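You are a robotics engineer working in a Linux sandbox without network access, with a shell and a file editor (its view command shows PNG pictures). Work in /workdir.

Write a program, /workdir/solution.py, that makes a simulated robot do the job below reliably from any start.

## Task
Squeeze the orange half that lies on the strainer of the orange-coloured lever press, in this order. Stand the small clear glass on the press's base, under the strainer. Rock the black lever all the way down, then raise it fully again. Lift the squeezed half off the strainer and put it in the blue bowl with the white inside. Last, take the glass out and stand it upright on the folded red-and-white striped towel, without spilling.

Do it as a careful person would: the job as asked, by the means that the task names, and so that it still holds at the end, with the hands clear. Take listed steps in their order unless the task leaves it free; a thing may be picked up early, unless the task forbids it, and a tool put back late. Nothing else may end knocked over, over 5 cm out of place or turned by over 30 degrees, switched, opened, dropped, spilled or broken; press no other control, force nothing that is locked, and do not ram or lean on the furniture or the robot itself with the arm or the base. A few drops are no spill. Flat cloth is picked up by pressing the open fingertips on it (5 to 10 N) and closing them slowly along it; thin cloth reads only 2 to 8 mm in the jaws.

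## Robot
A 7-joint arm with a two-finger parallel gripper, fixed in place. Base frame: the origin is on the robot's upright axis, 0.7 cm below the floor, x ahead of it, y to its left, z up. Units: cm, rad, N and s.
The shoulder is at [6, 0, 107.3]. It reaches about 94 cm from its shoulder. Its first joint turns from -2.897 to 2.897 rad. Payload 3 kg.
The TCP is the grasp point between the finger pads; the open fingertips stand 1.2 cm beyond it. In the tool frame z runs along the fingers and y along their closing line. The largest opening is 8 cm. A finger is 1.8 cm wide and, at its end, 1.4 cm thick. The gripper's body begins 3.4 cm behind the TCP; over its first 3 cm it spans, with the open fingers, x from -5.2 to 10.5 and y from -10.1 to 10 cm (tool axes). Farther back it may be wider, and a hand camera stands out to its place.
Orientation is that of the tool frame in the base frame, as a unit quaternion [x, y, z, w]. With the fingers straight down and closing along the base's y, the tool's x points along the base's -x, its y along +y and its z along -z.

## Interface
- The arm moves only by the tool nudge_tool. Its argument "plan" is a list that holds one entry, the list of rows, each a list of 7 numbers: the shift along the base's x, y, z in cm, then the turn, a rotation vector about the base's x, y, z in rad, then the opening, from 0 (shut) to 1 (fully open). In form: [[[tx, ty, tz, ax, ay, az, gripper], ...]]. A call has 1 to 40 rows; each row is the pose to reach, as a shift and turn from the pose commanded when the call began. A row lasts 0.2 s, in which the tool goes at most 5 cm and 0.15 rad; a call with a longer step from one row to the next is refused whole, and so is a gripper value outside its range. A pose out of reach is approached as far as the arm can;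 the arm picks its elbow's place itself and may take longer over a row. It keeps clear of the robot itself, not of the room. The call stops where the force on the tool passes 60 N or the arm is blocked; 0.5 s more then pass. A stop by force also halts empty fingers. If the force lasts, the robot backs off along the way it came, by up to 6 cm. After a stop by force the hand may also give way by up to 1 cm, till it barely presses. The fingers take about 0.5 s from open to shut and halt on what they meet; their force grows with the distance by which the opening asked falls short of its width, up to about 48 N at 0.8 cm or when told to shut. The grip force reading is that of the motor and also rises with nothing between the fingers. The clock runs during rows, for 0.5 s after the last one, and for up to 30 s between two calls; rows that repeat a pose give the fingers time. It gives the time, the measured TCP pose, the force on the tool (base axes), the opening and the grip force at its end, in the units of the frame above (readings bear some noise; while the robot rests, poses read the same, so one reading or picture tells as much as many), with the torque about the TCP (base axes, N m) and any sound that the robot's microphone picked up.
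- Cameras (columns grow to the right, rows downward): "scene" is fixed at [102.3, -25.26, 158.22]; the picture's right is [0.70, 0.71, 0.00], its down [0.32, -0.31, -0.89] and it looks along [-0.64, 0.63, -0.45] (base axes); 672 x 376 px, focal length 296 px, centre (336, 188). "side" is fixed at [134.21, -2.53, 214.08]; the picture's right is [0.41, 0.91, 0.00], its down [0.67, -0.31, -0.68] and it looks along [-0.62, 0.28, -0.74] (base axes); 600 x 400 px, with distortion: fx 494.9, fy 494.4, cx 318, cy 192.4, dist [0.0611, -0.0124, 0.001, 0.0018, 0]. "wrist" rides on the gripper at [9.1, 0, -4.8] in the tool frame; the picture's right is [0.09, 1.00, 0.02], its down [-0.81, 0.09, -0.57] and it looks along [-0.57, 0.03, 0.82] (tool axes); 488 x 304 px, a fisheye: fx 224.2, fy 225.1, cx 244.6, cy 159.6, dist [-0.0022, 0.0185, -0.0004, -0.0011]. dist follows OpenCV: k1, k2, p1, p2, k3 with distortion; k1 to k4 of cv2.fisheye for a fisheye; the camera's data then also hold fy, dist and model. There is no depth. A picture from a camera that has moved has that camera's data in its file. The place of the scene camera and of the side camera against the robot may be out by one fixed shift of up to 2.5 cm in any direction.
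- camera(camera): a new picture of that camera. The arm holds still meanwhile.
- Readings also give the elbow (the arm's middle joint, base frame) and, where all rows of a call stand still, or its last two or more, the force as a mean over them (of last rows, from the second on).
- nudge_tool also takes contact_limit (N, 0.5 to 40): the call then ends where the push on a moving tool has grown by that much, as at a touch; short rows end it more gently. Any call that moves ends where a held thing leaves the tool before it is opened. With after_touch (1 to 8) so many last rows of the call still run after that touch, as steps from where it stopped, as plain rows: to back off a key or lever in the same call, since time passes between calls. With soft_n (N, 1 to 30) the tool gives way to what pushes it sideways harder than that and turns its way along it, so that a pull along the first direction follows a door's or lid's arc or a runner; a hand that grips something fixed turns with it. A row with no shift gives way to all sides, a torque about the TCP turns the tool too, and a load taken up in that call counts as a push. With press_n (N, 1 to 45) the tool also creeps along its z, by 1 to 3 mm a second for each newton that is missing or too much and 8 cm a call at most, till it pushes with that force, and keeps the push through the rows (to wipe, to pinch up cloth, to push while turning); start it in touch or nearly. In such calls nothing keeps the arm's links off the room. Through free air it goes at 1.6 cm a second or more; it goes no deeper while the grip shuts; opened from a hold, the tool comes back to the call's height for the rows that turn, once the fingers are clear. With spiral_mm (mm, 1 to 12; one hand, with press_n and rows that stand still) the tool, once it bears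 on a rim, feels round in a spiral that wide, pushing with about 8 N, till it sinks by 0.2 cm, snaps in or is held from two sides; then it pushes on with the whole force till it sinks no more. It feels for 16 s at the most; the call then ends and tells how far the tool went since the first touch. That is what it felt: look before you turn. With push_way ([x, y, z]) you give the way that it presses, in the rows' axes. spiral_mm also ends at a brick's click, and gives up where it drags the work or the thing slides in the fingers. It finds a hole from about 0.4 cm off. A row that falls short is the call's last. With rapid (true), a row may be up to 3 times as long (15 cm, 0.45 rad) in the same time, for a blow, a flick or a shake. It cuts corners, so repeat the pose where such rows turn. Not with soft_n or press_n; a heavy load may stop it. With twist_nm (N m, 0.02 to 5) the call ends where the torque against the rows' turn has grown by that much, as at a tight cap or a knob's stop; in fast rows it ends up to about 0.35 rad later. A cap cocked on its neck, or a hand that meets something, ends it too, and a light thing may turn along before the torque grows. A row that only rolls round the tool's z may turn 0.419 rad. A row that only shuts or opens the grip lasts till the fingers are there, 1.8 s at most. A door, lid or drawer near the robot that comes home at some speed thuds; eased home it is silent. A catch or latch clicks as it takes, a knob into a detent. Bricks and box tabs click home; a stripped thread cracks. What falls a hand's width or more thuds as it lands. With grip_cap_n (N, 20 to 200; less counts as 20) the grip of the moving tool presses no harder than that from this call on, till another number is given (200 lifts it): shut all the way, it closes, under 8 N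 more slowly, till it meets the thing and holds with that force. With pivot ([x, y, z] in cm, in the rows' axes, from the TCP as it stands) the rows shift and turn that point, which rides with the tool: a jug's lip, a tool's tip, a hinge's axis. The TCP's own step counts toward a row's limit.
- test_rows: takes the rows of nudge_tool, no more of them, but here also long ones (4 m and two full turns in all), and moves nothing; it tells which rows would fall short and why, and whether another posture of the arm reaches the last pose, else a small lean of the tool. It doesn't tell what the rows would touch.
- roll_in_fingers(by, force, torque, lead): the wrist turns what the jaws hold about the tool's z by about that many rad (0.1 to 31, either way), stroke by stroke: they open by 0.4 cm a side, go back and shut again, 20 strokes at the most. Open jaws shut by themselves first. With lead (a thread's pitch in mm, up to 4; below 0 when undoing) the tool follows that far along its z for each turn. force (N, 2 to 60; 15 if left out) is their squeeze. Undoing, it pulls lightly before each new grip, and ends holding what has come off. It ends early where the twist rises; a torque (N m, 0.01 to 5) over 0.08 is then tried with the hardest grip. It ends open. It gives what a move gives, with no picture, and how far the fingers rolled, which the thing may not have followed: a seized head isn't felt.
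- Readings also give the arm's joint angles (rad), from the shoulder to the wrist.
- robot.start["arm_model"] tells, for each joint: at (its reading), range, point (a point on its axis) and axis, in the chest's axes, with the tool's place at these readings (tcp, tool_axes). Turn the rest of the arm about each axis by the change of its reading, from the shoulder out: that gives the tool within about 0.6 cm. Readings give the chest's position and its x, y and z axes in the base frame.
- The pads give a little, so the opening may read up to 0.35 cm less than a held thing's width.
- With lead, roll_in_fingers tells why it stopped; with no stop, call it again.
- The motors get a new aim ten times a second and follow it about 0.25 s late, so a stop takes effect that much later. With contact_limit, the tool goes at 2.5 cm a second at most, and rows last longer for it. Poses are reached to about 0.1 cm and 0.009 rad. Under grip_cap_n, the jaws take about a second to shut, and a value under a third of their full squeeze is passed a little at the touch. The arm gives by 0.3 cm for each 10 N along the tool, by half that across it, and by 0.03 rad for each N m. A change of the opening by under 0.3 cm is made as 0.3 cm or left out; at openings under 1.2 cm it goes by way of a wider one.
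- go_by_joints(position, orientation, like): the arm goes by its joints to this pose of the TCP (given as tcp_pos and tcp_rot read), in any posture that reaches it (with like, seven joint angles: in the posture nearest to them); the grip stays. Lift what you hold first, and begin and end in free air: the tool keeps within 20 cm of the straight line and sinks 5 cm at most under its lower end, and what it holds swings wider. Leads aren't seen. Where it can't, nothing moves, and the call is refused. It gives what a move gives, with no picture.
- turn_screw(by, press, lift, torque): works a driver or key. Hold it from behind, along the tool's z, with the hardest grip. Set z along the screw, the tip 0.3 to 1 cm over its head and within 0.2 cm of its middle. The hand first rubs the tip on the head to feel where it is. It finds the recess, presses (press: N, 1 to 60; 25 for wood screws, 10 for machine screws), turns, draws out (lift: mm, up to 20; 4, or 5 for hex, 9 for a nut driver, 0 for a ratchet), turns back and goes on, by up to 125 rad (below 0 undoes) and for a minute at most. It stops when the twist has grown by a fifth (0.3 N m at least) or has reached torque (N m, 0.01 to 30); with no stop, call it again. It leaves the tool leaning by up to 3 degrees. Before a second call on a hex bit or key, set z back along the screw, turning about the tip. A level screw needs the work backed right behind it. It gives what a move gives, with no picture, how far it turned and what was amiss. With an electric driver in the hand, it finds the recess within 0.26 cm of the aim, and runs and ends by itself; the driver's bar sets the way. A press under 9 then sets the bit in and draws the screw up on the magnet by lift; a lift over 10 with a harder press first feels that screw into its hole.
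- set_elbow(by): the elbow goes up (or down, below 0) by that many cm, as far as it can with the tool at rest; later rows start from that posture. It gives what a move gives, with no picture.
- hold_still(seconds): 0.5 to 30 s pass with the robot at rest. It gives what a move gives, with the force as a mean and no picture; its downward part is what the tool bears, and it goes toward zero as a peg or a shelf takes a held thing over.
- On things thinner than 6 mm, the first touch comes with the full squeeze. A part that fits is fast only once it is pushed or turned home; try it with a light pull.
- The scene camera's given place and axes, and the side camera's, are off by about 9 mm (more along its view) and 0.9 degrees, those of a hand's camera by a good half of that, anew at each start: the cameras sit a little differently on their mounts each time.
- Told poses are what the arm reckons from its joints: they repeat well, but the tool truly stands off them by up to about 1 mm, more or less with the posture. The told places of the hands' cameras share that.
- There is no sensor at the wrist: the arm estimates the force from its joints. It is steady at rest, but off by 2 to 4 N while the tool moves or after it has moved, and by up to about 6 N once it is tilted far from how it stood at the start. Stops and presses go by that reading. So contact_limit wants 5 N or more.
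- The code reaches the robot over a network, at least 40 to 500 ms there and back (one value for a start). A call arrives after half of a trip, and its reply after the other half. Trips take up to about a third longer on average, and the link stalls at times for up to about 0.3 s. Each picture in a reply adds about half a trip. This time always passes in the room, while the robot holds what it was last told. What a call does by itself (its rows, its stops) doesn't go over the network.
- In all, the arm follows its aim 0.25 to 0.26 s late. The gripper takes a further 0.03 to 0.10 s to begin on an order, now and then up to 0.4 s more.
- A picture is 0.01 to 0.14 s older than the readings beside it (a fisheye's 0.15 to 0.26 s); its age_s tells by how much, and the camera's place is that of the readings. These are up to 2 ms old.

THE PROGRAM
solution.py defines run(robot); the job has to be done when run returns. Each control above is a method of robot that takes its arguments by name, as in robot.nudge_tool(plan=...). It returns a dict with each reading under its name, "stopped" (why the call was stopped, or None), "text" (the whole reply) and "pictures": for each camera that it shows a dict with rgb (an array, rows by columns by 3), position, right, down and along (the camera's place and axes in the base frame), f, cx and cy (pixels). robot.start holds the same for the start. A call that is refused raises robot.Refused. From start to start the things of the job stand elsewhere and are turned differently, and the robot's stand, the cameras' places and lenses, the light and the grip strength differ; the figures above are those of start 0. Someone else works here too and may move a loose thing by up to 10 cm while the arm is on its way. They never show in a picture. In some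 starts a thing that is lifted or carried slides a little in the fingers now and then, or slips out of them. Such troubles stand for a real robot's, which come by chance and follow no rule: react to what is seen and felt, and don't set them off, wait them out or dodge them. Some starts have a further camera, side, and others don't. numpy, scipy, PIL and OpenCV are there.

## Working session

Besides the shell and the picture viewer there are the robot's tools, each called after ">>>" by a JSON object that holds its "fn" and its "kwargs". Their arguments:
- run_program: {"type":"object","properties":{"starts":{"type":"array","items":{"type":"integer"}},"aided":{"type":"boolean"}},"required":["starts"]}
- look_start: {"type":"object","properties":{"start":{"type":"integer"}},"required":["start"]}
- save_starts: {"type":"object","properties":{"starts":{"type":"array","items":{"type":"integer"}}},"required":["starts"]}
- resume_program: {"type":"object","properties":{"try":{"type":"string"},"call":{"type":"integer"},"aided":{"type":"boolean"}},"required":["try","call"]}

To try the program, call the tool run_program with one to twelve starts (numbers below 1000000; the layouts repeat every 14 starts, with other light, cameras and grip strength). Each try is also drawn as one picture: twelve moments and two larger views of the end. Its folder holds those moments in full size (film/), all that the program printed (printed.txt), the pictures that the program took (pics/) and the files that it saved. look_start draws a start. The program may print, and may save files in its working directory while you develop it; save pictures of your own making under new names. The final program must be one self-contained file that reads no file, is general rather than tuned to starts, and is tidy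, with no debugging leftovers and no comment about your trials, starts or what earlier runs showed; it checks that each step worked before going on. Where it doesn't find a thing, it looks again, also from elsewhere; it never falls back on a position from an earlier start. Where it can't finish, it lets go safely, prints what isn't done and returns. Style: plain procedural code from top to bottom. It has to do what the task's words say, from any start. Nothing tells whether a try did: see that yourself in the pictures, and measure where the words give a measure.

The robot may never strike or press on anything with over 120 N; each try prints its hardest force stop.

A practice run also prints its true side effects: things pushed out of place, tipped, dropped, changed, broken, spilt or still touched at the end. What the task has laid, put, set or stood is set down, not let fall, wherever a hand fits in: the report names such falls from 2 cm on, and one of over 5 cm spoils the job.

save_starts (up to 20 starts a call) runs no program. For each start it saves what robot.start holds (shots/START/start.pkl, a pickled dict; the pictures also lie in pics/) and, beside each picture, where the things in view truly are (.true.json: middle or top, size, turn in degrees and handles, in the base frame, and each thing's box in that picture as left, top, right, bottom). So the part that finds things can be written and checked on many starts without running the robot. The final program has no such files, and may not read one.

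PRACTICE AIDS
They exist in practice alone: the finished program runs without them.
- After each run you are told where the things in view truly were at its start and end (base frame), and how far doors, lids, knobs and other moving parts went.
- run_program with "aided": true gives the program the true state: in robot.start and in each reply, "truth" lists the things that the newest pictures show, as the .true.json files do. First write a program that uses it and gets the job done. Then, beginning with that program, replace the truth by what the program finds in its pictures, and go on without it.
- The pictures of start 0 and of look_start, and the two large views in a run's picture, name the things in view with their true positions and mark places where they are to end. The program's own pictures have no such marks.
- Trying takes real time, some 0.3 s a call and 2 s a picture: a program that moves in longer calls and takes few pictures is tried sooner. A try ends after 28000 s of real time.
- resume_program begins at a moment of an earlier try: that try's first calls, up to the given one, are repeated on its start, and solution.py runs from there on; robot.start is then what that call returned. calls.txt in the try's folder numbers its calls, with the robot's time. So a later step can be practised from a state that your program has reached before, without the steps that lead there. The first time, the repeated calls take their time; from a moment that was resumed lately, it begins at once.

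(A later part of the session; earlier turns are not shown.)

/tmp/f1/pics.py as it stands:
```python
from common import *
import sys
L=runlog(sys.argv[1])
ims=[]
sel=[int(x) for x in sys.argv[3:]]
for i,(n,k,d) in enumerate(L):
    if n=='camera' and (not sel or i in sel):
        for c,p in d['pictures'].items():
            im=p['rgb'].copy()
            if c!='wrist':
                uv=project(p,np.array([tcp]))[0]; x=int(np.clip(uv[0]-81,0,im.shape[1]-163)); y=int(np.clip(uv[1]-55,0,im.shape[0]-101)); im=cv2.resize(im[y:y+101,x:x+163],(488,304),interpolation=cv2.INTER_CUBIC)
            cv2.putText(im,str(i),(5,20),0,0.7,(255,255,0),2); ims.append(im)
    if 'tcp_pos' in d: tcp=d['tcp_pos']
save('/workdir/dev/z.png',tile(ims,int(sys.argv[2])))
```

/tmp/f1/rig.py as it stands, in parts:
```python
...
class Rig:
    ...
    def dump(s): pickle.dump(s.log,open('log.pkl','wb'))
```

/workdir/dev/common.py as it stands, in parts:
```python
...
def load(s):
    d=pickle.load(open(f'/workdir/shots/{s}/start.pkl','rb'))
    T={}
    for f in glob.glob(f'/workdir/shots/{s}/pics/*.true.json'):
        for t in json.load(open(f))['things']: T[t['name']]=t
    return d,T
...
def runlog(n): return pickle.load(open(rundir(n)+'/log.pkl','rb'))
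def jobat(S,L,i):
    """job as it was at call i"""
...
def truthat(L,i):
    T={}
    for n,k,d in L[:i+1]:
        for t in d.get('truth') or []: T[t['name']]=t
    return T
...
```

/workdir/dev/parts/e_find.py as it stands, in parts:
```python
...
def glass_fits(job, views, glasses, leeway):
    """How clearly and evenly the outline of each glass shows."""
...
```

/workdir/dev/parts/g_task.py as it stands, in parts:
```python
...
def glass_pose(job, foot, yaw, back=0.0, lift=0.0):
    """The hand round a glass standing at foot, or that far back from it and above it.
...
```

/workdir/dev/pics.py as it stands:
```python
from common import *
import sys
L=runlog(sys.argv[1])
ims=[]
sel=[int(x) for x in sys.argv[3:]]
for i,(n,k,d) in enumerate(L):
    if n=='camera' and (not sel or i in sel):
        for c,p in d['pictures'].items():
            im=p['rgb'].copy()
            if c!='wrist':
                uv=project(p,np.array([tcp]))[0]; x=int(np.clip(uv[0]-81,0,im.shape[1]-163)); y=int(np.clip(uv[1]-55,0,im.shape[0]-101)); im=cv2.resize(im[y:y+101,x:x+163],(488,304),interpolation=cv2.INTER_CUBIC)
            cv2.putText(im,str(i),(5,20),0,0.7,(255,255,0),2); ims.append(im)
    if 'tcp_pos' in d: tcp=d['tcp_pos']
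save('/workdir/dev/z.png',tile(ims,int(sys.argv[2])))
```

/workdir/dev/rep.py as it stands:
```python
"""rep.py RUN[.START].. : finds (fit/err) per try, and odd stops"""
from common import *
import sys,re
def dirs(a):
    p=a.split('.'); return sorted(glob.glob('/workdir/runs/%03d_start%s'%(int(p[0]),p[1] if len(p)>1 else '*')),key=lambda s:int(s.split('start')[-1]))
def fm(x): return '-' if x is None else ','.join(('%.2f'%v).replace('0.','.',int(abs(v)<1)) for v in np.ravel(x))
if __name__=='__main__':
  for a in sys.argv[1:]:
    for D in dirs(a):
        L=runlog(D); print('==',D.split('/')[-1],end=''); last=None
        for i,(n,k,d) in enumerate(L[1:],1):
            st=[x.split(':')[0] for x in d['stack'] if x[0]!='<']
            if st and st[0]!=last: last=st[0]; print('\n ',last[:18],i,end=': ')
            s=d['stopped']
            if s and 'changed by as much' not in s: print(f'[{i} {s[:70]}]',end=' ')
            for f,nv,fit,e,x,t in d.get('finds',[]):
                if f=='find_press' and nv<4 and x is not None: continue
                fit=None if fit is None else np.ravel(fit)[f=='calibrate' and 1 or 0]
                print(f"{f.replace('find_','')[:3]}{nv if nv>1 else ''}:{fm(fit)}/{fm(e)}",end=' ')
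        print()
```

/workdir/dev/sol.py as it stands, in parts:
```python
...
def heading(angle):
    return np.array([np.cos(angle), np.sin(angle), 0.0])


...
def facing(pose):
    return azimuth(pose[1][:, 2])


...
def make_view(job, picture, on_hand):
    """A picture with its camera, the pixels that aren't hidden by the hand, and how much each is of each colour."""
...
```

```bash
cd /workdir/dev; export OMP_NUM_THREADS=1 OPENBLAS_NUM_THREADS=1; python pics.py 21.44 2 126 128 152 154; cat t29.py; python t29.py 18 21
```

```text
from common import *
import sys
from scipy.spatial.transform import Rotation as Rot
from rep import dirs
for a in sys.argv[1:]:
  for D in dirs(a):
    L=runlog(D); o=[]; lo=None; lp=None
    for i,(n,k,d) in enumerate(L[1:],1):
        st=' '.join(d['stack'])
        if 'tcp_pos' in d: p=np.array(d['tcp_pos']); R=Rot.from_quat(d['tcp_rot']).as_matrix(); op=d['opening']
        if 'stand_glass' in st and 'plan' in k and k['plan'][0][0][6]==0:
            if 'grip_cap_n' in k: o.append(f"| {d['grasp_force']:.0f}N"); t0=d['t']; lo=None
            if lo is None or abs(lo-op)>.011: o.append(f"{op}@{d['t']-t0:.0f}s"); lo=op
        if 'stand_glass' in st and n=='camera' and 4<op<7.5:
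            for t in d.get('truth',[]):
                if t['name']=='juice glass':
                    q=(t['centre']-p)@R
                    if lp is None or np.abs(q-lp).max()>.15 or t['tilt']>1: o.append(str(q.round(1))+f"t{t['tilt']}"); lp=q
    print(D[-11:],*o)
018_start16 | 49N 5.79@0s 5.7@2s 0.0@4s | 49N 5.82@0s [-2.2  0.   1.1]t0 | 48N 5.82@0s 5.7@13s [-2.3  0.   1.1]t2 [-2.2 -0.   1.1]t2
018_start20 | 65N 5.64@0s [-2.2  0.   0.9]t0 | 65N 5.64@0s
018_start21 | 63N 5.78@0s [-2.9 -0.   1. ]t0 | 63N 5.76@0s [-2.8 -0.1  0.8]t0
018_start26 | 63N 6.16@0s 0.0@6s | 63N 6.32@0s 6.12@6s [-2.3  0.   1.1]t1 | 63N 6.16@0s 6.12@11s
018_start28 | 49N 6.12@0s 6.08@7s [-2.6  0.   1.2]t1 | 49N 6.04@0s 5.97@13s [-2.3 -0.   1. ]t1
018_start29 | 27N 5.92@0s 5.84@6s [-2.4 -0.   0.9]t2 | 27N 6.09@0s [-2.8 -0.   1.1]t1
018_start30 | 41N 5.83@0s [-3.  -0.   1.2]t0 | 41N 5.87@0s
018_start31 | 36N 6.05@0s [-2.9  0.   1.1]t1 | 36N 6.08@0s
018_start33 | 45N 6.26@0s [-2.5 -0.   1.1]t0 | 45N 6.24@0s
018_start34 | 20N 5.73@0s [-2.7  0.   1. ]t0 | 20N 5.72@0s
018_start35 | 49N 5.78@0s [-2.9  0.   1.2]t1 | 50N 5.76@0s
018_start40 | 23N 6.23@0s [-2.7  0.   1.2]t0 | 23N 6.26@0s
021_start16 | 49N 5.86@0s 5.95@11s [-3.  -0.1  1.1]t1 | 49N 5.82@0s [-2.2 -0.   0.9]t1
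021_start26 | 63N 6.16@0s [-2.6 -0.   1.1]t0 | 63N 6.2@0s 6.28@6s [-3.8  0.   1.6]t0 [-3.5  0.1  1.6]t1
021_start36 | 58N 6.25@0s [-2.8 -0.   1. ]t0 | 58N 6.22@0s 6.18@15s [-2.5 -0.   1.2]t1
021_start37 | 31N 6.26@0s 0.0@2s | 31N 6.24@0s [-2.5  0.   1.1]t0
021_start38 | 56N 6.04@0s [-2.5  0.1  1. ]t1 | 56N 6.12@0s 6.08@6s
021_start39 | 47N 6.51@0s [-2.6 -0.   1.3]t0 | 47N 6.54@0s
021_start41 | 61N 6.15@0s [-2.5  0.1  1.2]t1 | 61N 6.15@0s [-2.5 -0.   1.2]t0
021_start42 | 67N 6.14@0s [-2.8  0.   1.2]t0 | 67N 6.08@0s [-2.8  0.   1. ]t0
021_start43 | 52N 5.89@0s 5.93@2s [-4.7  0.1  1.3]t0 | 52N 5.89@0s [-2.6  0.   1.3]t1 | 52N 6.07@0s 6.05@15s
021_start44 | 48N 5.93@0s [-2.7  0.   1. ]t0 | 48N 5.91@0s 5.74@6s [-4.3 -0.2  1.9]t6 [-4.4 -0.1  0.9]t19 | 48N 5.78@0s [-3.2 -0.1  1.4]t0
021_start45 | 23N 6.06@0s [-2.8  0.1  1.2]t0 | 23N 6.11@0s
021_start46 | 38N 5.88@0s [-2.5  0.1  1.1]t0 | 38N 5.8@0s 5.74@15s [-2.2  0.1  0.8]t1
```

View /workdir/dev/z.png

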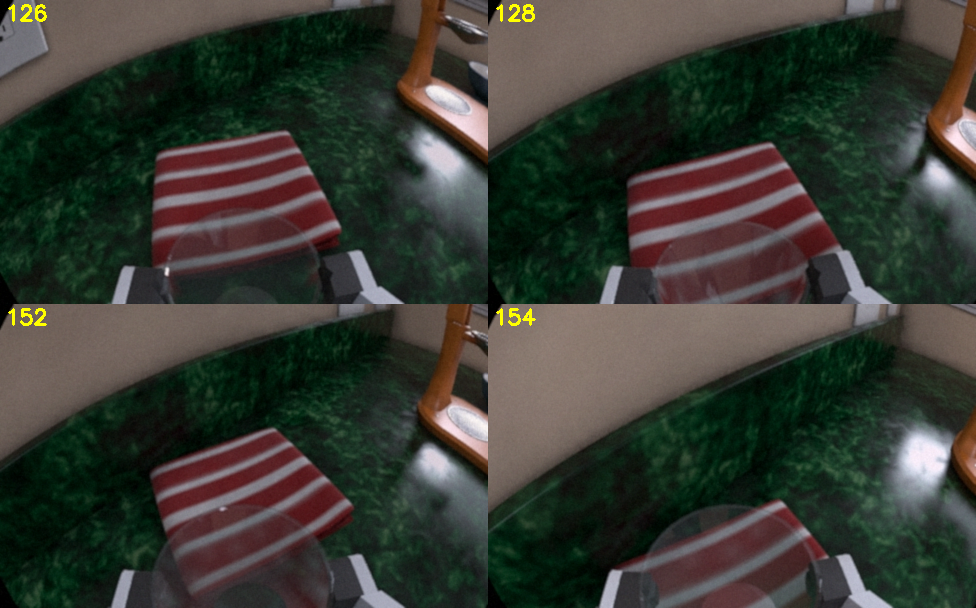

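```bash
cd /workdir/dev; cat parts/d_cam.py parts/e_find.py
```

```text
# ---------------------------------------------------------------- cameras

def project(view, points):
    """Pixel (column, row) of each point; far outside the picture where the camera can't see it."""
    x, y, z = np.moveaxis(to_local(view["frame"], points), -1, 0)
    lens, radius = view["lens"], np.hypot(x, y) + 1e-9
    angle = np.arctan2(radius, z)
    k = lens.get("dist", np.zeros(4))
    if lens.get("model") == "fisheye":
        seen, spread = angle < 1.05, angle * np.polyval([*k[::-1], 1], angle ** 2)
    else:
        seen, spread = angle < 1.0, np.tan(angle) * np.polyval([k[1], k[0], 1], np.tan(angle) ** 2)
    pixels = np.stack([lens["cx"] + lens["f"] * spread * x / radius,
                       lens["cy"] + lens.get("fy", lens["f"]) * spread * y / radius], -1) - 0.5
    return np.where(seen[..., None], pixels, -1e4)


def sample(view, layer, points):
    """The values of a picture-sized layer where the points appear; 0 outside the picture."""
    pixels = project(view, points).astype(np.float32).reshape(-1, points.shape[-2], 2)
    values = cv2.remap(layer, pixels[..., 0], pixels[..., 1], cv2.INTER_LINEAR)
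    return values.reshape(points.shape[:-1] + layer.shape[2:])


def blur(image, sigma):
    return cv2.GaussianBlur(image.astype(np.float32), (0, 0), sigma)


def ramp(value, zero, one):
    return np.clip((value - zero) / (one - zero), 0, 1).astype(np.float32)


def camera_frame(picture):
    return np.array(picture["position"], float), np.c_[picture["right"], picture["down"], picture["along"]]


def corrected(frame, mount):
    """A hand camera's frame, given the error of its mount (shift, then turn, in its own axes)."""
    return to_world(frame, mount[:3]), frame[1] @ Rotation.from_rotvec(mount[3:]).as_matrix()


def make_view(job, picture, on_hand):
    """A picture with its camera, the pixels that aren't hidden by the hand, and how much each is of each colour."""
    told, rgb = camera_frame(picture), np.asarray(picture["rgb"], np.float32)
    view = {"lens": picture, "told": told, "frame": corrected(told, job["mount"]) if on_hand else told, "rgb": rgb}
    hidden = np.zeros(rgb.shape[:2], np.uint8)
    if on_hand:
        inner = job["reading"]["opening"] / 2
        for side in (-1, 1):
            corners = [[x, side * (inner + y), z] for x in (-1.1, 1.1) for z in np.linspace(1.2, -3.4, 6)
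                       for y in (0, 1.9 - 0.4 * z)]
            pixels = project(view, to_world(job["pose"], corners))
            cv2.fillConvexPoly(hidden, cv2.convexHull(pixels[pixels[:, 0] > -1e3].astype(np.int32)), 1)
        hidden = cv2.dilate(hidden, np.ones((15, 15), np.uint8))
    view["open"] = (1 - hidden).astype(np.float32)
    red, green, blue = np.moveaxis(np.log(blur(rgb, 0.6) + 6), -1, 0)
    warm, yellow = red - green, green - blue
    view["orange"] = ramp(warm, 0.15, 0.3) * ramp(yellow - 0.5 * warm, -0.08, 0.05)
    view["red"] = ramp(warm, 0.25, 0.45) * ramp(yellow - 0.5 * warm, 0.05, -0.05)
    view["green"] = ramp(blur(warm, 1), -0.07, -0.2) * ramp(blur(yellow - warm, 1), 0.12, 0.3) * ramp(rgb[..., 0], 115, 75)
    soft = blur(rgb, 0.7) + 3
    haze, brightness = haze_and_brightness(soft, view["green"])
    view["white"] = ramp(np.hypot(warm, yellow - 0.06), 0.33, 0.23) * ramp(brightness, 0.3, 0.6)
    view["blue"] = ramp(blue - red, -0.3, 0.3)
    vivid = (red - blue) / np.median(np.r_[(red - blue)[view["orange"] > 0.9], 1])
    view["painted"] = np.dstack([blur(view["orange"] * ramp(vivid, 0.45, 0.75), 1.2), view["open"]])
    view["glassy"] = np.dstack([haze, brightness, 1 - soft.min(2) / soft.max(2), view["open"]]).astype(np.float32)
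    view["fruity"] = np.dstack([red, green, blue, view["orange"], view["open"]])
    return view


def haze_and_brightness(rgb, green):
    """The mix of colours in which the stone's grain cancels and grey haze stands out; brightness against the stone's."""
    green = cv2.erode(blur(green, 3), np.ones((21, 21), np.uint8))
    stone = green >= min(0.2, np.percentile(green, 97))
    colour = np.median(rgb[stone], 0) - 2
    grain = np.cov((rgb - blur(rgb, 5))[stone].T) + 0.02 * np.eye(3)
    mix = np.linalg.solve(grain, 1.4 * colour[1] - colour)
    return rgb @ mix / np.sqrt(mix @ grain @ mix), np.log(rgb.max(2) / colour[1])


def look(job, camera="wrist"):
    return make_view(job, job["robot"].camera(camera=camera)["pictures"][camera], camera == "wrist")


def grid(centre, half, step):
    """A level square of points round the centre."""
    ticks = np.arange(-int(half / step), int(half / step) + 1) * step
    x, y = np.meshgrid(ticks, ticks)
    return centre + np.stack([x, y, np.zeros_like(x)], -1)


def evidence(views, layer_of, points):
    """The mean of a layer over the views that see each point. Those that look down on it count most."""
    total = np.zeros(points.shape[:-1] + (2,))
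    for view in views:
        weight = unit(view["frame"][0] - points)[..., 2:] ** 4
        total += weight * sample(view, np.dstack([layer_of(view) * view["open"], view["open"]]), points)
    return total[..., 0] / np.maximum(total[..., 1], 0.005)


def match(layers, points, half, angles=(0.0,)):
    """Where templates fit grids of scores best; layers holds (scores, shape(x, y)). Gives the fit and its frame."""
    step = points[0, 1, 0] - points[0, 0, 0]
    best = -np.inf, None
    for angle in angles:
        x, y, _ = np.moveaxis(grid(np.zeros(3), half, step) @ turn_z(angle), -1, 0)
        fit = 0
        for scores, shape in layers:
            template = shape(x, y).astype(np.float32)
            fit += cv2.filter2D(scores.astype(np.float32), -1, template / np.abs(template).sum() / len(layers),
                                borderType=cv2.BORDER_CONSTANT)
        if fit.max() > best[0]:
            best = fit.max(), (points.reshape(-1, 3)[fit.argmax()], turn_z(angle))
    return best


def inside_and_border(distance, border):
    """A template that is 1 inside a shape and -1 in a border round it."""
    return np.clip(-2 * distance, -1, 1) * (distance < border)


def grain_matches(job, views, leeway):
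    """Spots of the stone's grain that two views share. Gives for each the two views' numbers and their rays to it."""
    step, patch = 0.2, 18
    wide = patch + int(leeway / step)
    points = grid(at_height(to_world(job["room"], [-55, 30, 0]), job["counter"]), 64, step)
    maps, usable = [], []
    for view in views:
        green = np.log(view["rgb"][..., 1] + 10)
        flat = sample(view, green, points)
        maps.append(blur(flat, 1) - blur(flat, 5))
        steep = apart(points, view["frame"][0]) < 1.8 * (view["frame"][0][2] - job["counter"])
        stone = sample(view, ramp(blur(view["green"], 3), 0.1, 0.3) * view["open"], points) * steep
        usable.append(cv2.blur(stone * on_counter(job, points), (2 * patch, 2 * patch)) > 0.95)
    numbers, rays = [], []
    for row, column in itertools.product(range(wide, len(points) - wide, 2 * patch), repeat=2):
        for a, b in itertools.combinations([k for k in range(len(views)) if usable[k][row, column]], 2):
            likeness = cv2.matchTemplate(maps[b][row - wide:row + wide, column - wide:column + wide],
                                         maps[a][row - patch:row + patch, column - patch:column + patch],
                                         cv2.TM_CCOEFF_NORMED)
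            if likeness.max() > 0.55:
                y, x = np.subtract(ndimage.center_of_mass(ramp(likeness / likeness.max(), 0.8, 1)), wide - patch) * step
                numbers.append((a, b))
                rays.append((to_local(views[a]["frame"], points[row, column]),
                             to_local(views[b]["frame"], points[row, column] + [x, y, 0])))
    return np.array(numbers), np.array(rays)


def calibrate(job, views):
    """Measure the counter's height and the error of the wrist camera's mount, and correct the views. True if it fits."""
    def misfit(values):
        frames = [corrected(view["told"], values[:6]) for view in views]
        eyes = np.array([frame[0] for frame in frames])[numbers]
        lines = np.einsum("nkab,nkb->nka", np.array([frame[1] for frame in frames])[numbers], rays)
        spots = eyes + lines * (values[6] - eyes[..., 2:]) / lines[..., 2:]
        return np.r_[(spots[:, 0, :2] - spots[:, 1, :2]).ravel(), 0.2 * values[:3], 10 * values[3:6]]

    for leeway in (4.5, 1.2):
        numbers, rays = grain_matches(job, views, leeway)
        if len(rays) < 20:
            return False
        fit = optimize.least_squares(misfit, np.r_[job["mount"], job["counter"]], loss="soft_l1", f_scale=0.1, x_scale="jac")
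        job["mount"], job["counter"] = fit.x[:6], fit.x[6]
        for view in views:
            view["frame"] = corrected(view["told"], job["mount"])
    job["fit"] = len(rays), np.median(np.abs(fit.fun)), np.percentile(np.abs(fit.fun), 95)
    return np.median(np.abs(fit.fun)) < 0.15


def climb(score, start, steps):
    """The best values near start, and their score. The score function takes many rows of values at once."""
    moves = np.array(list(itertools.product(*[np.arange(-2, 3) * step if step else [0] for step in steps])))
    for scale in (1, 1, 0.5, 0.25):
        tried = start + scale * moves
        scores = score(tried)
        start = tried[np.argmax(scores)]
    return start, scores.max()


# ---------------------------------------------------------------- finding things

def find_press(job, views):
    """The press's frame to a centimetre or two, from level cuts through its base, column and fruit; or None."""
    def cut(height):
        return evidence(views, lambda view: view["orange"] - view["green"], points + height * UP)

    points = grid(at_height(job["shoulder"], job["counter"] + GRATE_HEIGHT), 115, 1.0)
    layers = [(3 * cut(0), lambda x, y: inside_and_border(outside_base(x, y), 3) * (np.hypot(x, y) > GRATE_RADIUS)),
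              (0.5 * cut(9), lambda x, y: np.hypot(x, y - HINGE[1]) < 2.5),
              (0.5 * cut(15), lambda x, y: (np.hypot(x, y - HINGE[1]) < 2.5) | (np.hypot(x, y) < 3))]
    _, (place, _) = match(layers, points, 25, np.arange(0, 360, 12) * DEG)
    fit, frame = match(layers, points, 25, bearing(job, place) - np.pi / 2 + np.arange(-76, 77, 4) * DEG)
    job["fit"] = fit
    return frame if fit > 0.35 else None


def find_room(job, views):
    """The frame at the corner where the counter's front edge meets the half wall, or None."""
    def corner(x, y):
        distance = np.maximum(x, -y)
        return np.clip(-distance, -1, 1) * (np.abs(distance) < 10) * (x > -100) * (y < 55)

    press = job["press"]
    points = grid(at_height(press[0], job["counter"]), 110, 1.0)
    scores = np.minimum(4 * evidence(views, lambda view: view["green"], points), 2)
    scores -= evidence(views, lambda view: view["open"], points)
    fit, frame = match([(scores, corner)], points, 102, azimuth(press[1][:, 0]) + np.arange(-45, 46, 1.5) * DEG)
    (along, depth, _), (_, own_depth, _) = to_local(frame, np.array([press[0], job["shoulder"]]))
    job["fit"] = fit
    return frame if fit > 0.35 and along < -BASE_HALF_WIDTH and own_depth < 0 < depth < 55 else None


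def find_towel(job, views, around, half):
    """The middle of the striped towel, on the counter, or None."""
    def square(x, y):
        return inside_and_border(outside_rectangle(x, y, (-TOWEL_HALF, TOWEL_HALF), (-TOWEL_HALF, TOWEL_HALF)) / 3, 1.1)

    points = grid(at_height(around, job["counter"] + 0.7 * TOWEL_HEIGHT), half, 0.4)
    red = evidence(views, lambda view: view["red"], points) * on_counter(job, points)
    cloth = cv2.morphologyEx(red, cv2.MORPH_CLOSE, cv2.getStructuringElement(cv2.MORPH_ELLIPSE, (9, 9)))
    scores = cloth - evidence(views, lambda view: view["green"], points)
    fit, frame = match([(scores, square)], points, 15, np.arange(0, 90, 3) * DEG)
    job["fit"] = fit
    return at_height(frame[0], job["counter"]) if fit > 0.52 else None


def over_stripes(job):
    """True if the towel's red shows through the held glass."""
    view = look(job)
    below = at_height(drawn_back(job["pose"], -2)[0], job["counter"] + TOWEL_HEIGHT)
    return sample(view, view["red"], grid(below, 3, 0.3)).mean() > 0.1


def find_bowl(job, views, around, half):
    """The middle of the bowl, on the counter, or None. In the plane of its rim it is a white disc in a blue ring."""
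    def ring(x, y):
        out = np.hypot(x, y) - BOWL_RADIUS + 0.35
        return out * np.exp(-(out / 0.45) ** 2)

    points = grid(at_height(around, job["counter"] + BOWL_HEIGHT), half, 0.2)
    white = evidence(views, lambda view: view["white"] - view["green"], points) * on_counter(job, points)
    layers = [(white, lambda x, y: inside_and_border(np.hypot(x, y) - BOWL_RADIUS + 0.3, 2)),
              (4 * evidence(views, lambda view: view["blue"] - 0.5, points), ring)]
    fit, frame = match(layers, points, 10)
    job["fit"] = fit
    return at_height(frame[0], job["counter"]) if fit > 0.42 else None


def press_fits(views, height, places):
    """How well the edges of the base and the grate show for each place (x, y, turn) of the press."""
    normals = np.array([heading(angle) for angle in np.arange(5, 360, 10) * DEG])
    x, front, back = BASE_HALF_WIDTH - BASE_CORNER, BASE_FRONT + BASE_CORNER, BASE_BACK - BASE_CORNER
    corners = np.where(normals > 0, [x, back, 0], [-x, front, 0]) + BASE_CORNER * normals
    sides = np.array([[side * BASE_HALF_WIDTH, y, 0] for side in (-1, 1) for y in np.linspace(front, back, 14)])
    outward = np.r_[normals, np.sign(sides) * [1, 0, 0], -normals]
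    edge = np.r_[corners, sides, GRATE_RADIUS * normals]
    turns = Rotation.from_rotvec(places[:, 2:] * UP).as_matrix().transpose(0, 2, 1)
    points, outward = edge @ turns + (places * [1, 1, 0] + height * UP)[:, None], outward @ turns
    total, count = 0, 30
    for view in views:
        toward = view["frame"][0] - points
        # The near side of the base is outlined by its lower edge, the far side by its upper one.
        sunk = np.where((toward * outward).sum(2) > 0, 1.5, 0.3) * (np.arange(len(edge)) < len(edge) - len(normals))
        span = outward * np.linalg.norm(toward, axis=2, keepdims=True) / 120
        inner, outer = (sample(view, view["painted"], points - sunk[..., None] * UP + sign * span) for sign in (-1, 1))
        seen = inner[..., 1] * outer[..., 1]
        total, count = total + (seen * (inner - outer)[..., 0]).sum(1), count + seen.sum(1)
    return total / count


def fit_press(job, views, rough):
    """The press's frame to a millimetre or two, if it stands at about the rough one; or None."""
    if rough is None:
        return None
    height = job["counter"] + GRATE_HEIGHT
    place = [rough[0][0], rough[0][1], azimuth(rough[1][:, 0])]
    for scale in (0.6, 0.15):
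        place, fit = climb(lambda places: press_fits(views, height, places), place, scale * np.array([1, 1, 4 * DEG]))
    job["fit"] = fit
    return (at_height(place, height), turn_z(place[2])) if fit > 0.18 else None


def note_press(job, frame):
    job["press"], job["grate"], job["orange"] = frame, frame[0], to_world(frame, SEAT)


def find_grate(job, views, around, half):
    """The middle of the grate, or None. If several views show that the press has been moved, it is noted anew."""
    frame = fit_press(job, views, job["press"])
    if frame and apart(frame[0], around) < 0.7:
        return around
    frame = len(views) > 1 and fit_press(job, views, find_press(job, views))
    if not frame or apart(frame[0], around) > half:
        return None
    note_press(job, frame)
    return frame[0]


def even_mean(totals, counts, doubt):
    """The mean score along outlines, given by parts; less where the parts differ or little of them is seen."""
    weight = counts.sum(1) + doubt
    mean = totals.sum(1) / weight
    return mean - 0.7 * np.abs(totals - mean[:, None] * counts).sum(1) / weight


def places_round(job, around, half, step):
    places = grid(around, half, step).reshape(-1, 3)
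    return onto_ground(job, places[on_counter(job, places) | (apart(places, around) < 1)])


def best_of(candidates, fits, expected, steps):
    """The candidate (x, y, ...) that fits(rows, roughly) best, refined, and its fit. The expected place is favoured."""
    def score(rows, roughly=False):
        return fits(rows, roughly) + 0.1 * ramp(apart(rows[:, :3], expected), 1.5, 0.7)

    rough = np.concatenate([score(rows, True) for rows in np.array_split(candidates, 1 + len(candidates) // 2000)])
    results = []
    for _ in range(5):
        start = candidates[np.argmax(rough)]
        results.append(climb(score, start, steps))
        rough[apart(candidates, start) < 1.2] = -1
    return max(results, key=lambda result: result[1])


def glass_outline(eye, glasses):
    """Points on the outline of each glass (x, y, z, height), and the way out from its axis at each.

    They come in five groups of ten: the near and the far half of the rim, the foot and the two flanks.
    """
    feet, tall = glasses[:, :3], glasses[:, 3:]
    toward = eye - feet
    waist = FOOT_RATIO * tall + (RIM_RATIO - FOOT_RATIO) * toward[:, 2:]
    flank = np.arccos(np.clip(waist / (apart(eye, feet)[:, None] + 1e-6), 0, 0.9))
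    level = np.r_[np.ones(20), np.zeros(10), np.tile(np.linspace(0.05, 0.8, 10), 2)]
    angle = azimuth(toward.T)[:, None] + np.r_[np.arange(-81, 270, 18) * DEG, np.zeros(30)]
    angle += flank * np.r_[np.zeros(20), np.linspace(-0.9, 0.9, 10), np.repeat([-1, 1], 10)]
    outward = np.stack([np.cos(angle), np.sin(angle), np.zeros_like(angle)], -1)
    radius = FOOT_RATIO + (RIM_RATIO - FOOT_RATIO) * level
    return feet[:, None] + tall[..., None] * (radius[:, None] * outward + level[:, None] * UP), outward


def behind_strainer(job, eye, points):
    seat = to_world(job["press"], SEAT)
    part = (seat[2] - eye[2]) / (points[..., 2:] - eye[2] + 1e-6)
    return (apart(eye + part * (points - eye), seat) < RING_RADIUS + 0.5) & (part[..., 0] > 0)


def glassier(here, beside):
    """How much a spot looks like the one beside it seen through glass, which hazes the dark stone and fades what is bright."""
    haze, brightness, saturation, _ = np.moveaxis(here - beside, -1, 0)
    bright, coloured = ramp(beside[..., 1], 0.4, 0.55), ramp(beside[..., 2], 0.3, 0.5)
    fade = -brightness - 1.5 * coloured * saturation
    return (1 - bright) * np.tanh(haze / 3) + bright * np.tanh(fade / 0.13) * ramp(np.abs(fade), 0.9, 0.55)


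def glass_fits(job, views, glasses, leeway):
    """How clearly and evenly the outline of each glass shows."""
    total, count = 0, 0
    for view in views:
        eye = view["frame"][0]
        points, outward = glass_outline(eye, glasses)
        wall, outside = (sample(view, view["glassy"], points + out * outward) for out in (-0.07 - leeway, 0.3 + leeway))
        shows = glassier(wall, outside)
        if not leeway:
            mouth = sample(view, view["glassy"], (points - 0.5 * outward)[:, :20])
            shows[:, :20] = 0.8 * shows[:, :20] + 0.4 * glassier(wall[:, :20], mouth)
        seen = wall[..., 3] * outside[..., 3] * ~behind_strainer(job, eye, points)
        total, count = total + (seen * shows).reshape(-1, 5, 10).sum(2), count + seen.reshape(-1, 5, 10).sum(2)
    return even_mean(total, count, 6 + 3 * len(views))


def find_glass(job, views, around, half):
    """The middle of the standing glass's foot, or None. With five views or more its height is measured too."""
    step = 0.3 if half < 10 else 0.6
    feet = places_round(job, around, half, step)
    found, fit = best_of(np.c_[feet, np.full(len(feet), job["glass height"])],
                         lambda rows, roughly: glass_fits(job, views, rows, roughly * (step - 0.3)),
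                         around, [step / 3, step / 3, 0, 0.2 * (len(views) > 4)])
    job["fit"] = fit, 0
    if fit < 0.38 - 0.01 * len(views):
        return None
    job["glass height"] = found[3]
    return found[:3]


def orange_fits(views, halves):
    """How clearly each half (x, y, z, 1 for dome up or -1 for dome down) shows: orange, with an edge all round."""
    up = halves[:, 3:]
    centres = halves[:, :3] + ORANGE_RADIUS * (up < 0) * UP
    angle = np.arange(5, 360, 10)[:, None] * DEG
    total, count = 0, 0
    for view in views:
        toward = (view["frame"][0] - centres)[:, None]
        distance = np.linalg.norm(toward, axis=2, keepdims=True)
        across = unit(np.cross(UP, toward))
        outward = unit(np.cos(angle) * across + np.sin(angle) * np.cross(toward / distance, across)
                       + ORANGE_RADIUS * toward / distance ** 2)
        on_dome = (outward[..., 2] * up > 0)[..., None]
        points = centres[:, None] + ORANGE_RADIUS * np.where(on_dome, outward, unit(outward * [1, 1, 0]))
        deep, inner, outer = (sample(view, view["fruity"], points + out * outward) for out in (-1.0, -0.35, 0.35))
        edge = np.tanh(np.linalg.norm((inner - outer)[..., :3], axis=2) / 0.2)
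        seen = inner[..., 4] * outer[..., 4]
        total = total + (seen * edge * deep[..., 3] * inner[..., 3]).reshape(-1, 6, 6).sum(2)
        count = count + seen.reshape(-1, 6, 6).sum(2)
    return even_mean(total, count, 6 + len(views))


def shows_orange(views, point, half):
    return evidence(views, lambda view: view["orange"], grid(point, half, 0.25)).mean() > 0.4


def find_orange(job, views, around, half):
    """The point under the middle of the orange half, in the bowl, on the strainer or wherever it lies; or None."""
    job["fit"] = evidence(views, lambda view: view["orange"], grid(job["bowl"] + 3.5 * UP, 2.5, 0.25)).mean()
    if shows_orange(views, job["bowl"] + 3.5 * UP, 2.5):
        return job["bowl"]
    feet, seat = places_round(job, around, half, 0.4), to_world(job["press"], SEAT)
    feet[apart(feet, seat) < RING_RADIUS, 2] = seat[2]
    halves = np.concatenate([np.c_[feet, np.full(len(feet), up)] for up in (1, -1)])
    found, fit = best_of(halves, lambda rows, _: orange_fits(views, rows), around, [0.15, 0.15, 0, 0])
    job["fit"] = fit, found[3]
    return found[:3] if fit > 0.45 else None


def update(job, name, views, half):
    """Look for a thing up to `half` from where it was last seen and note its place. True if it was found."""
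    find = {"grate": find_grate, "glass": find_glass, "towel": find_towel, "bowl": find_bowl, "orange": find_orange}
    place = find[name](job, views, job[name], half)
    if place is not None:
        job[name] = place
    return place is not None
```

```bash
cd /workdir/dev; export OMP_NUM_THREADS=1 OPENBLAS_NUM_THREADS=1; sed -n '/def runlog/,$p' common.py; cat harness.py; cat wrap.py
```

```text
def runlog(n): return pickle.load(open(rundir(n)+'/log.pkl','rb'))
def jobat(S,L,i):
    """job as it was at call i"""
    d=L[0][2]; job=newjob(S,d); low,high=np.array(d['arm_model']['range'],float).T; low[3]=S.STRAIGHT_ELBOW
    job.update(low=low,high=high); job['glass height']=S.GLASS_HEIGHT
    p=d['pictures']['wrist']; eye=np.array(p['position']),np.c_[p['right'],p['down'],p['along']]
    job['eye']=S.to_local(job['pose'],eye[0]),job['pose'][1].T@eye[1]
    for n,k,d in L[1:i+1]:
        if 'tcp_pos' in d: S.note(job,d)
    if i: job.update(L[i][2]['job'])
    return job
def truthat(L,i):
    T={}
    for n,k,d in L[:i+1]:
        for t in d.get('truth') or []: T[t['name']]=t
    return T
def wristviews(S,L,job,sel=None):
    """views of a log with .i .T (truth then) .stack"""
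    V=[];T={}
    for i,(n,k,d) in enumerate(L):
        if 'tcp_pos' in d: S.note(job,d)
        for t in d.get('truth') or []: T[t['name']]=t
        if n=='camera' and 'wrist' in d['pictures']:
            st=' '.join(x.split(':')[0] for x in d['stack'])
            if sel and not sel(i,st): continue
            v=S.make_view(job,d['pictures']['wrist'],True); v.update(i=i,T=dict(T),stack=st,tcp=job['pose'],opening=job['reading']['opening']); V.append(v)
    return V
import os
def dataset(S,r):
    """calibrated job and all wrist views of a run"""
    L=runlog(r); n=max(i for i,x in enumerate(L) if i and any(s.startswith('survey') for s in x[2]['stack'])); job=jobat(S,L,min(n+1,len(L)-1)); f=rundir(r)+'/cal.pkl'
    if not os.path.exists(f):
        V=wristviews(S,L,job); S.calibrate(job,V[:14]); pickle.dump((job['mount'],job['counter']),open(f,'wb'))
    job['mount'],job['counter']=pickle.load(open(f,'rb'))
    job['press']=S.at_height(job['press'][0],job['counter']+2),job['press'][1]
    return job,wristviews(S,L,job)
RUNS='9.0 9.5 9.8 10.1 10.2 10.3 10.4 10.6 10.7 10.9 10.10 10.11 10.13'.split()
import pickle, sys, time, traceback, numpy as np
np.set_printoptions(precision=2,suppress=True,linewidth=200)
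class Rec:
    def __init__(s,robot):
        s.r=robot; s.start=robot.start; s.Refused=robot.Refused; s.log=[('start',{},dict(robot.start))]; s.T={}; s.tr(robot.start); s.job=None
    def tr(s,d):
        for t in d.get('truth') or []: s.T[t['name']]=t
    def __getattr__(s,name):
        def f(**k):
            fr=sys._getframe(1); st=[]
            while fr:
                if fr.f_code.co_filename.endswith('sol.py') and fr.f_code.co_name!='<genexpr>':
                    st.append(f'{fr.f_code.co_name}:{fr.f_lineno}'); s.job=fr.f_locals.get('job',s.job)
                fr=fr.f_back
            extra={'stack':st[::-1][1:],'job':{a:b for a,b in (s.job or {}).items() if a in ('press','room','glass','towel','bowl','mount','counter','glass height','fit','orange')}}
            try: d=getattr(s.r,name)(**k)
            except s.Refused as e:
                s.log.append(('refused',k,dict(extra,stopped='REFUSED '+name+' '+str(e),text='',pictures={}))); raise
            s.log.append((name,k,dict(d,**extra))); s.tr(d); return d
        return f
def go(robot,patch=None,after=None):
    import sol as S
    r=Rec(robot); t=time.process_time()
    if patch: patch(S,r)
    try:
        try: S.run(r)
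        except Exception: traceback.print_exc(limit=-3,file=sys.stdout)
        if after: after(S,r)
    finally:
        pickle.dump(r.log,open('log.pkl','wb')); open('sol.txt','w').write(open(S.__file__).read()); print('cpu',round(time.process_time()-t))
def watch(S,r):
    """log every find with its fit and its error against the truth"""
    from common import truepress
    N={'find_glass':'juice glass','find_towel':'folded tea towel','find_bowl':'cereal bowl','find_orange':'orange half'}
    def wrap(n):
        g=getattr(S,n)
        def f(job,views,*a):
            job['fit']=None; t=time.process_time(); x=g(job,views,*a); t=time.process_time()-t; e=None
            try:
                if n=='calibrate': e=job['counter']-r.T['citrus press stand']['top'][2]+2
                elif x is not None and n in N: e=S.apart(x,np.array(r.T[N[n]]['centre']))
                elif x is not None and 'press' in n: P=truepress(S,r.T); e=np.r_[S.apart(x[0],P[0]),np.degrees(S.azimuth(P[1].T@x[1][:,0]))]
                elif x is not None and n=='find_room':
                    e=np.r_[S.to_local(x,job['shoulder'])[:2],np.degrees(S.azimuth(x[1][:,1]))]
                if n=='find_glass' and len(views)>4 and x is not None: e=np.r_[e,job['glass height']-r.T['juice glass']['size'][2]]
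            except KeyError: e=np.nan
            r.log[-1][2].setdefault('finds',[]).append((n,len(views),job['fit'],e,x,t)); return x
        setattr(S,n,f)
    for n in list(N)+['fit_press','find_press','calibrate','find_room']: wrap(n)
def peek(S,r):
    r.hold_still(seconds=2); r.camera(camera='wrist'); r.camera(camera='scene')
import sys
sys.path.insert(0,'/workdir/dev')
import harness
def run(robot): harness.go(robot,harness.watch,harness.peek)
```

```bash
cd /workdir/dev; export OMP_NUM_THREADS=1 OPENBLAS_NUM_THREADS=1; cat > t44.py <<'EOF'
"""collect held-glass views"""
from common import *
import sys, sol as S
from rep import dirs
out=[]
for a in sys.argv[1:]:
  for D in dirs(a):
    L=runlog(D); job=None; g=None
    for i,(n,k,d) in enumerate(L):
        if not i: continue
        st=' '.join(d['stack'])
        if 'tcp_pos' in d: op=d['opening']
        if 'stand_glass' in st and 'grip_cap_n' in k: g=i
        if n=='camera' and 'stand_glass' in st and 4<op<7.3:
            job=jobat(S,L,i); T=truthat(L,i)
            if not any(t['name']=='juice glass' for t in d.get('truth',[])): continue
            j0=jobat(S,L,g)
            out.append(dict(name=D[-11:]+':%d'%i,pic=d['pictures']['wrist'],job={k:v for k,v in job.items() if k not in('robot','reading')},opening=op,T=T['juice glass'],grip=j0['pose'],foot0=j0['glass']))
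pickle.dump(out,open('held.pkl','wb')); print(len(out))
EOF
python t44.py 11 17 18 21; cat > t45.py <<'EOF'
from common import *
import sys, sol as S
H=pickle.load(open('held.pkl','rb')); E=[]
for h in H:
    job=h['job']; job['reading']={'opening':h['opening']}
    v=S.make_view(job,h['pic'],True); T=h['T']
    pose=job['pose']; yaw=S.facing(pose); nominal=pose[0]-S.glass_pose(job,0,yaw)[0]
    true=T['centre'][2]-T['size'][2]/2
    a,b,c=np.meshgrid(np.arange(-.6,.61,.1),np.arange(-.2,.21,.1),np.arange(-.8,3.01,.1))
    feet=nominal+a.ravel()[:,None]*S.heading(yaw)+b.ravel()[:,None]*S.heading(yaw+np.pi/2)-c.ravel()[:,None]*S.UP
    f=S.glass_fits(job,[v],np.c_[feet,np.full(len(feet),job['glass height'])],0)
    k=f.argmax(); e=c.ravel()[k]-(nominal[2]-true); E.append(e)
    if abs(e)>.45 or nominal[2]-true>.5: print(h['name'],'true %.2f est %.2f fit %.2f a %.1f b %.1f'%(nominal[2]-true,c.ravel()[k],f[k],a.ravel()[k],b.ravel()[k]),'tilt',T['tilt'],'dH %.2f'%(job['glass height']-T['size'][2]))
print(len(E),np.mean(E),np.std(E),np.percentile(E,[5,25,50,75,95]))
EOF
python t45.py
```

```text
136
011_start14:135 true -0.69 est -0.20 fit 0.31 a 0.4 b -0.2 tilt 1 dH -0.05
017_start14:149 true 0.06 est -0.40 fit 0.28 a -0.3 b 0.2 tilt 0 dH -0.05
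017_start15:58 true 0.21 est -0.30 fit 0.20 a -0.5 b 0.1 tilt 0 dH -0.15
017_start15:133 true 0.06 est -0.70 fit 0.30 a -0.4 b 0.0 tilt 1 dH -0.15
017_start19:118 true 0.07 est -0.70 fit 0.28 a 0.6 b 0.1 tilt 0 dH -0.05
017_start24:44 true -0.02 est -0.60 fit 0.22 a -0.4 b 0.0 tilt 0 dH -0.10
017_start27:123 true -0.30 est 0.20 fit 0.31 a 0.4 b -0.1 tilt 0 dH 0.05
018_start20:49 true -0.03 est 0.90 fit 0.38 a 0.4 b 0.2 tilt 0 dH -0.05
018_start20:124 true 0.03 est 0.50 fit 0.49 a 0.3 b -0.1 tilt 1 dH -0.05
018_start21:51 true -0.02 est 0.50 fit 0.25 a 0.6 b 0.2 tilt 0 dH 0.00
018_start21:124 true -0.04 est -0.80 fit 0.41 a 0.6 b 0.0 tilt 0 dH 0.00
018_start21:126 true -0.05 est 0.60 fit 0.29 a 0.4 b -0.1 tilt 0 dH 0.00
018_start21:130 true -0.08 est 1.00 fit 0.36 a 0.6 b -0.2 tilt 0 dH 0.00
018_start30:127 true 0.17 est -0.50 fit 0.31 a -0.4 b -0.1 tilt 0 dH 0.00
018_start30:129 true 0.15 est 0.80 fit 0.27 a 0.6 b 0.1 tilt 0 dH 0.00
018_start30:131 true 0.08 est -0.80 fit 0.29 a 0.6 b 0.2 tilt 0 dH 0.00
018_start33:125 true 0.01 est 0.60 fit 0.34 a 0.6 b -0.1 tilt 0 dH 0.00
018_start35:51 true 0.06 est 0.60 fit 0.36 a 0.3 b 0.0 tilt 1 dH 0.00
018_start40:150 true 0.04 est 0.60 fit 0.32 a 0.6 b 0.1 tilt 0 dH -0.05
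021_start16:54 true 0.70 est 0.60 fit 0.46 a 0.1 b -0.1 tilt 1 dH -0.20
021_start16:129 true -0.06 est 0.40 fit 0.51 a -0.0 b 0.1 tilt 1 dH -0.20
021_start26:143 true 1.29 est -0.40 fit 0.28 a 0.4 b 0.2 tilt 0 dH -0.05
021_start26:145 true 1.06 est 1.10 fit 0.33 a 0.6 b 0.0 tilt 1 dH -0.05
021_start41:139 true -0.04 est 0.50 fit 0.30 a 0.6 b -0.1 tilt 0 dH 0.05
021_start41:141 true -0.08 est 0.50 fit 0.35 a 0.6 b -0.1 tilt 0 dH 0.05
021_start41:144 true -0.10 est 0.40 fit 0.30 a 0.3 b 0.2 tilt 0 dH 0.05
021_start41:146 true 0.01 est 0.60 fit 0.35 a 0.6 b -0.1 tilt 0 dH 0.05
021_start42:128 true 0.04 est -0.60 fit 0.30 a 0.5 b 0.2 tilt 0 dH 0.00
021_start43:49 true 2.06 est -0.10 fit 0.20 a 0.6 b 0.0 tilt 0 dH -0.15
021_start43:172 true -0.00 est 0.60 fit 0.38 a 0.6 b 0.2 tilt 1 dH -0.15
021_start44:126 true 1.74 est 1.10 fit 0.28 a 0.6 b 0.0 tilt 6 dH -0.15
021_start44:128 true 1.68 est -0.50 fit 0.28 a 0.6 b -0.1 tilt 19 dH -0.15
021_start44:152 true 0.51 est 0.70 fit 0.32 a 0.5 b 0.0 tilt 0 dH -0.15
021_start45:53 true 0.00 est -0.50 fit 0.23 a -0.5 b 0.0 tilt 0 dH 0.00
021_start45:129 true 0.01 est -0.50 fit 0.29 a -0.5 b 0.0 tilt 0 dH 0.00
021_start45:131 true -0.02 est 0.70 fit 0.28 a 0.5 b 0.0 tilt 0 dH 0.00
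021_start46:126 true -0.36 est 2.20 fit 0.36 a 0.5 b -0.2 tilt 1 dH 0.00
021_start46:131 true -0.33 est 0.80 fit 0.34 a 0.5 b 0.1 tilt 1 dH 0.00
136 0.007259656795076807 0.521338544351905 [-0.69 -0.19  0.    0.26  0.61]
```

```bash
cd /workdir/dev; export OMP_NUM_THREADS=1 OPENBLAS_NUM_THREADS=1; python show.py 21.43 43 62 | cut -c1-150; echo; python show.py 21.26 106 124 | cut -c1-190; python t28.py 21
```

```text
43 stand_gla:1061>pick_up_g:1029 nu p [-16.9  -4.5   5.2] yp -18 10 F [1 1 4] o 8.0 
44 stand_gla:1061>pick_up_g:1031 cam wrist  juice [-15.3   0.    2.4]t0 orange[ 0.1  0.3 15. ]t0
45 stand_gla:1061>pick_up_g:1037 nu p [-15.5  -0.5   5.1] yp -18 10 F [-1  0  3] o 8.0 
46 stand_gla:1061>pick_up_g:1037 nu p [-15.5  -0.5   5.1] yp -18 10 F [-1  0  3] o 5.89 
47 stand_gla:1063>deliver:954 nu p [-15.5  -0.5   8.5] yp -18 10 F [2 2 1] o 5.93 
48 stand_gla:1063>deliver:954 nu p [ -4.3 -11.6   9.2] yp -20 10 F [-3  4 16] o 5.93 
49 stand_gla:1063>deliver:954 cam wrist  juice [ -4.1 -11.2   4.4]t0 orange[ 0.1  0.3 15. ]t0
50 stand_gla:1065>feel_towa:347 nu p [ -4.1 -11.2   9.2] yp -20 10 F [4 2 2] o 5.93 in row 3: TOUCH
51 stand_gla:1065>feel_towa:347 nu p [ -3.9 -10.4   9.2] yp -20 10 F [3 1 2] o 5.93 in row 5: TOUCH
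52 stand_gla:1065>feel_towa:347 nu p [ -3.7 -10.    9.2] yp -20 10 F [2 1 6] o 5.93 in row 4: TOUCH
53 stand_gla:1065>feel_towa:347 nu p [-3.7 -9.8  9.2] yp -20 10 F [2 1 5] o 5.93 in row 3: TOUCH
54 stand_gla:1066>set_glass:1050 nu p [-3.7 -9.9  9.2] yp -20 10 F [2 0 3] o 5.93 in row 3: TOUCH
55 stand_gla:1066>set_glass:1050 nu p [-3.7 -9.9  9.2] yp -20 10 F [2 1 3] o 5.93 in row 3: TOUCH
56 stand_gla:1066>set_glass:1056 nu p [-3.7 -9.9  9.2] yp -20 10 F [2 1 2] o 8.0 
57 stand_gla:1066>set_glass:1057 nu p [ -5.9 -16.    7.6] yp -20 10 F [2 1 4] o 8.0 
58 stand_gla:1066>set_glass:1057 cam wrist  juice [-3.5 -9.4  4.4]t0 orange[ 0.1  0.3 15. ]t0
59 stand_gla:1066>set_glass:1057 nu p [ -7.1 -19.2  12.1] yp -20 10 F [1 4 4] o 8.0 
60 stand_gla:1066>set_glass:1057 cam wrist  juice [-3.5 -9.4  4.4]t0 orange[ 0.1  0.3 15. ]t0
61 stand_gla:1066>set_glass:1057 nu p [ -7.8 -21.1  19.2] yp -20 10 F [1 3 3] o 8.0 
62 stand_gla:1066>set_glass:1057 cam wrist  juice [-3.5 -9.4  4.4]t0 orange[ 0.1  0.3 15. ]t0

106 put_orang:1221>pick_up_o:1216 nu p [ 0.  -3.9 14.8] yp 0 45 F [0 0 0] o 6.63 
107 put_orang:1221>pick_up_o:1217 nu p [ 0.  -3.9 17.2] yp 0 45 F [-2  0 -2] o 6.63 
108 put_orang:1221>pick_up_o:1217 nu p [ -0.  -10.6  17.1] yp 0 45 F [-2 -2 -1] o 6.63 
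109 put_orang:1221>deliver:954 nu p [21. -8. 15.] yp -5 64 F [-3 -2 -3] o 6.63 
110 put_orang:1221>deliver:954 nu p [21.4 -2.1  9. ] yp -4 64 F [-1 -2  0] o 5.11 in row 8: the held thing left the tool
111 put_orang:1221>deliver:954 ho p [21.4 -2.1  9. ] yp -4 64 F [ 0 -2  1] o 0.43 
112 put_orang:1235>lose_oran:1185 nu p [21.4 -2.1  9. ] yp -4 64 F [ 0 -2  1] o 4.02 
113 put_orang:1235>lose_oran:1186 nu p [21.4 -2.1 13. ] yp -4 64 F [-1 -1 -2] o 4.02 
114 put_orang:1235>lose_oran:1187 nu p [21.4 -2.1 13. ] yp -4 64 F [-1 -1 -2] o 8.0 
115 put_orang:1235>lose_oran:1188 go p [ 23.4 -18.5  10.7] yp -31 75 F [-1  0  1] o 8.0 
116 put_orang:1235>lose_oran:1188 go p [ 12.9 -12.5  17.8] yp -45 76 F [-3  0  1] o 8.0 
117 put_orang:1235>lose_oran:1188 nu p [ 12.9 -12.5  17.8] yp -44 76 F [-2  0  2] o 8.0 
118 put_orang:1235>lose_oran:1188 cam wrist  juice [0.1 0.1 4.5]t0 orange[21.7 -0.3  0.3]t0
119 put_orang:1235>lose_oran:1188 go p [ 10.8 -14.7  17.7] yp -44 71 F [ 0 -1  1] o 8.0 
120 put_orang:1235>lose_oran:1188 nu p [ 10.9 -14.7  17.7] yp -44 72 F [ 0 -2  0] o 8.0 
121 put_orang:1235>lose_oran:1188 cam wrist  juice [0.1 0.1 4.5]t0 orange[21.7 -0.3  0.3]t0
122 put_orang:1235>lose_oran:1188 go p [ 20.7 -14.   21.2] yp -6 85 F [-2 -1  0] o 8.0 
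123 put_orang:1235>lose_oran:1188 nu p [ 20.7 -14.   21.2] yp -8 85 F [-2  0  0] o 8.0 
124 put_orang:1235>lose_oran:1188 cam wrist  juice [0.1 0.1 4.5]t0 orange[21.7 -0.3  0.3]t0
021_start16 [7.2, 7.2, 3.5] 6.18/28 6.18/28 6.18/28 6.18/28 6.56/26 6.56/26 6.56/26 6.56/26 6.56/26 [-0.8  0.  -0.2]t20 6.56/26
021_start26 None 6.28/29 6.28/29 6.28/30 6.28/29 6.63/27 6.63/27 6.63/27 6.63/27 5.11/0
021_start36 [7.2, 7.2, 3.5] 6.18/27 6.18/27 6.1/26 6.1/26 6.1/26 6.55/28 6.55/27 6.51/28 6.51/27 6.51/27 [-0.6  0.  -0.3]t19 6.51/27
021_start37 None 6.15/28 6.15/30 6.15/29 6.15/28 6.46/30 6.44/29 6.44/29 1.51/0
021_start38 [7.2, 7.2, 3.5] 6.2/26 6.2/26 6.2/26 6.2/26 6.6/26 6.6/26 6.6/25 6.6/26 6.6/26 [-0.9 -0.1 -0.2]t19 6.6/27
021_start39 [7.2, 7.2, 3.5] 6.19/26 6.19/26 6.19/26 6.19/26 6.51/26 6.51/26 6.51/25 6.51/25 6.51/25 [-0.9  0.  -0. ]t19 6.51/25
021_start41 [7.2, 7.2, 3.5] 6.2/26 6.2/27 6.2/26 6.2/27 6.6/26 6.6/26 6.6/26 6.6/25 6.6/26 [-0.8 -0.1 -0.2]t19 6.6/26
021_start42 [7.2, 7.2, 3.5] 6.17/25 6.17/25 6.17/26 6.17/25 6.63/25 6.63/26 6.63/25 6.63/25 6.63/25 [-0.7 -0.1 -0.1]t19 6.63/25
021_start43 [7.2, 7.2, 3.5] 6.23/27 6.23/26 6.23/26 6.23/27 6.62/26 6.62/26 6.62/27 6.62/26 6.53/29 [-0.8 -0.2  0.1]t20 6.53/29
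021_start44 [7.2, 7.2, 3.5] 6.21/28 6.21/28 6.21/27 6.21/28 6.6/27 6.6/27 6.6/27 6.6/27 6.6/27 [-0.9 -0.  -0.1]t19 6.6/27
021_start45 [7.2, 7.2, 3.5] 6.24/23 6.24/22 6.24/23 6.24/22 6.63/21 6.63/22 6.63/22 6.63/22 6.63/22 [-1.  -0.  -0.2]t19 6.63/21
021_start46 [7.2, 7.2, 3.5] 6.2/27 6.2/28 6.2/27 6.2/28 6.62/28 5.76/28 5.76/29 5.76/29 5.76/28 [ 0.4 -0.   1.5]t14 5.76/29
```

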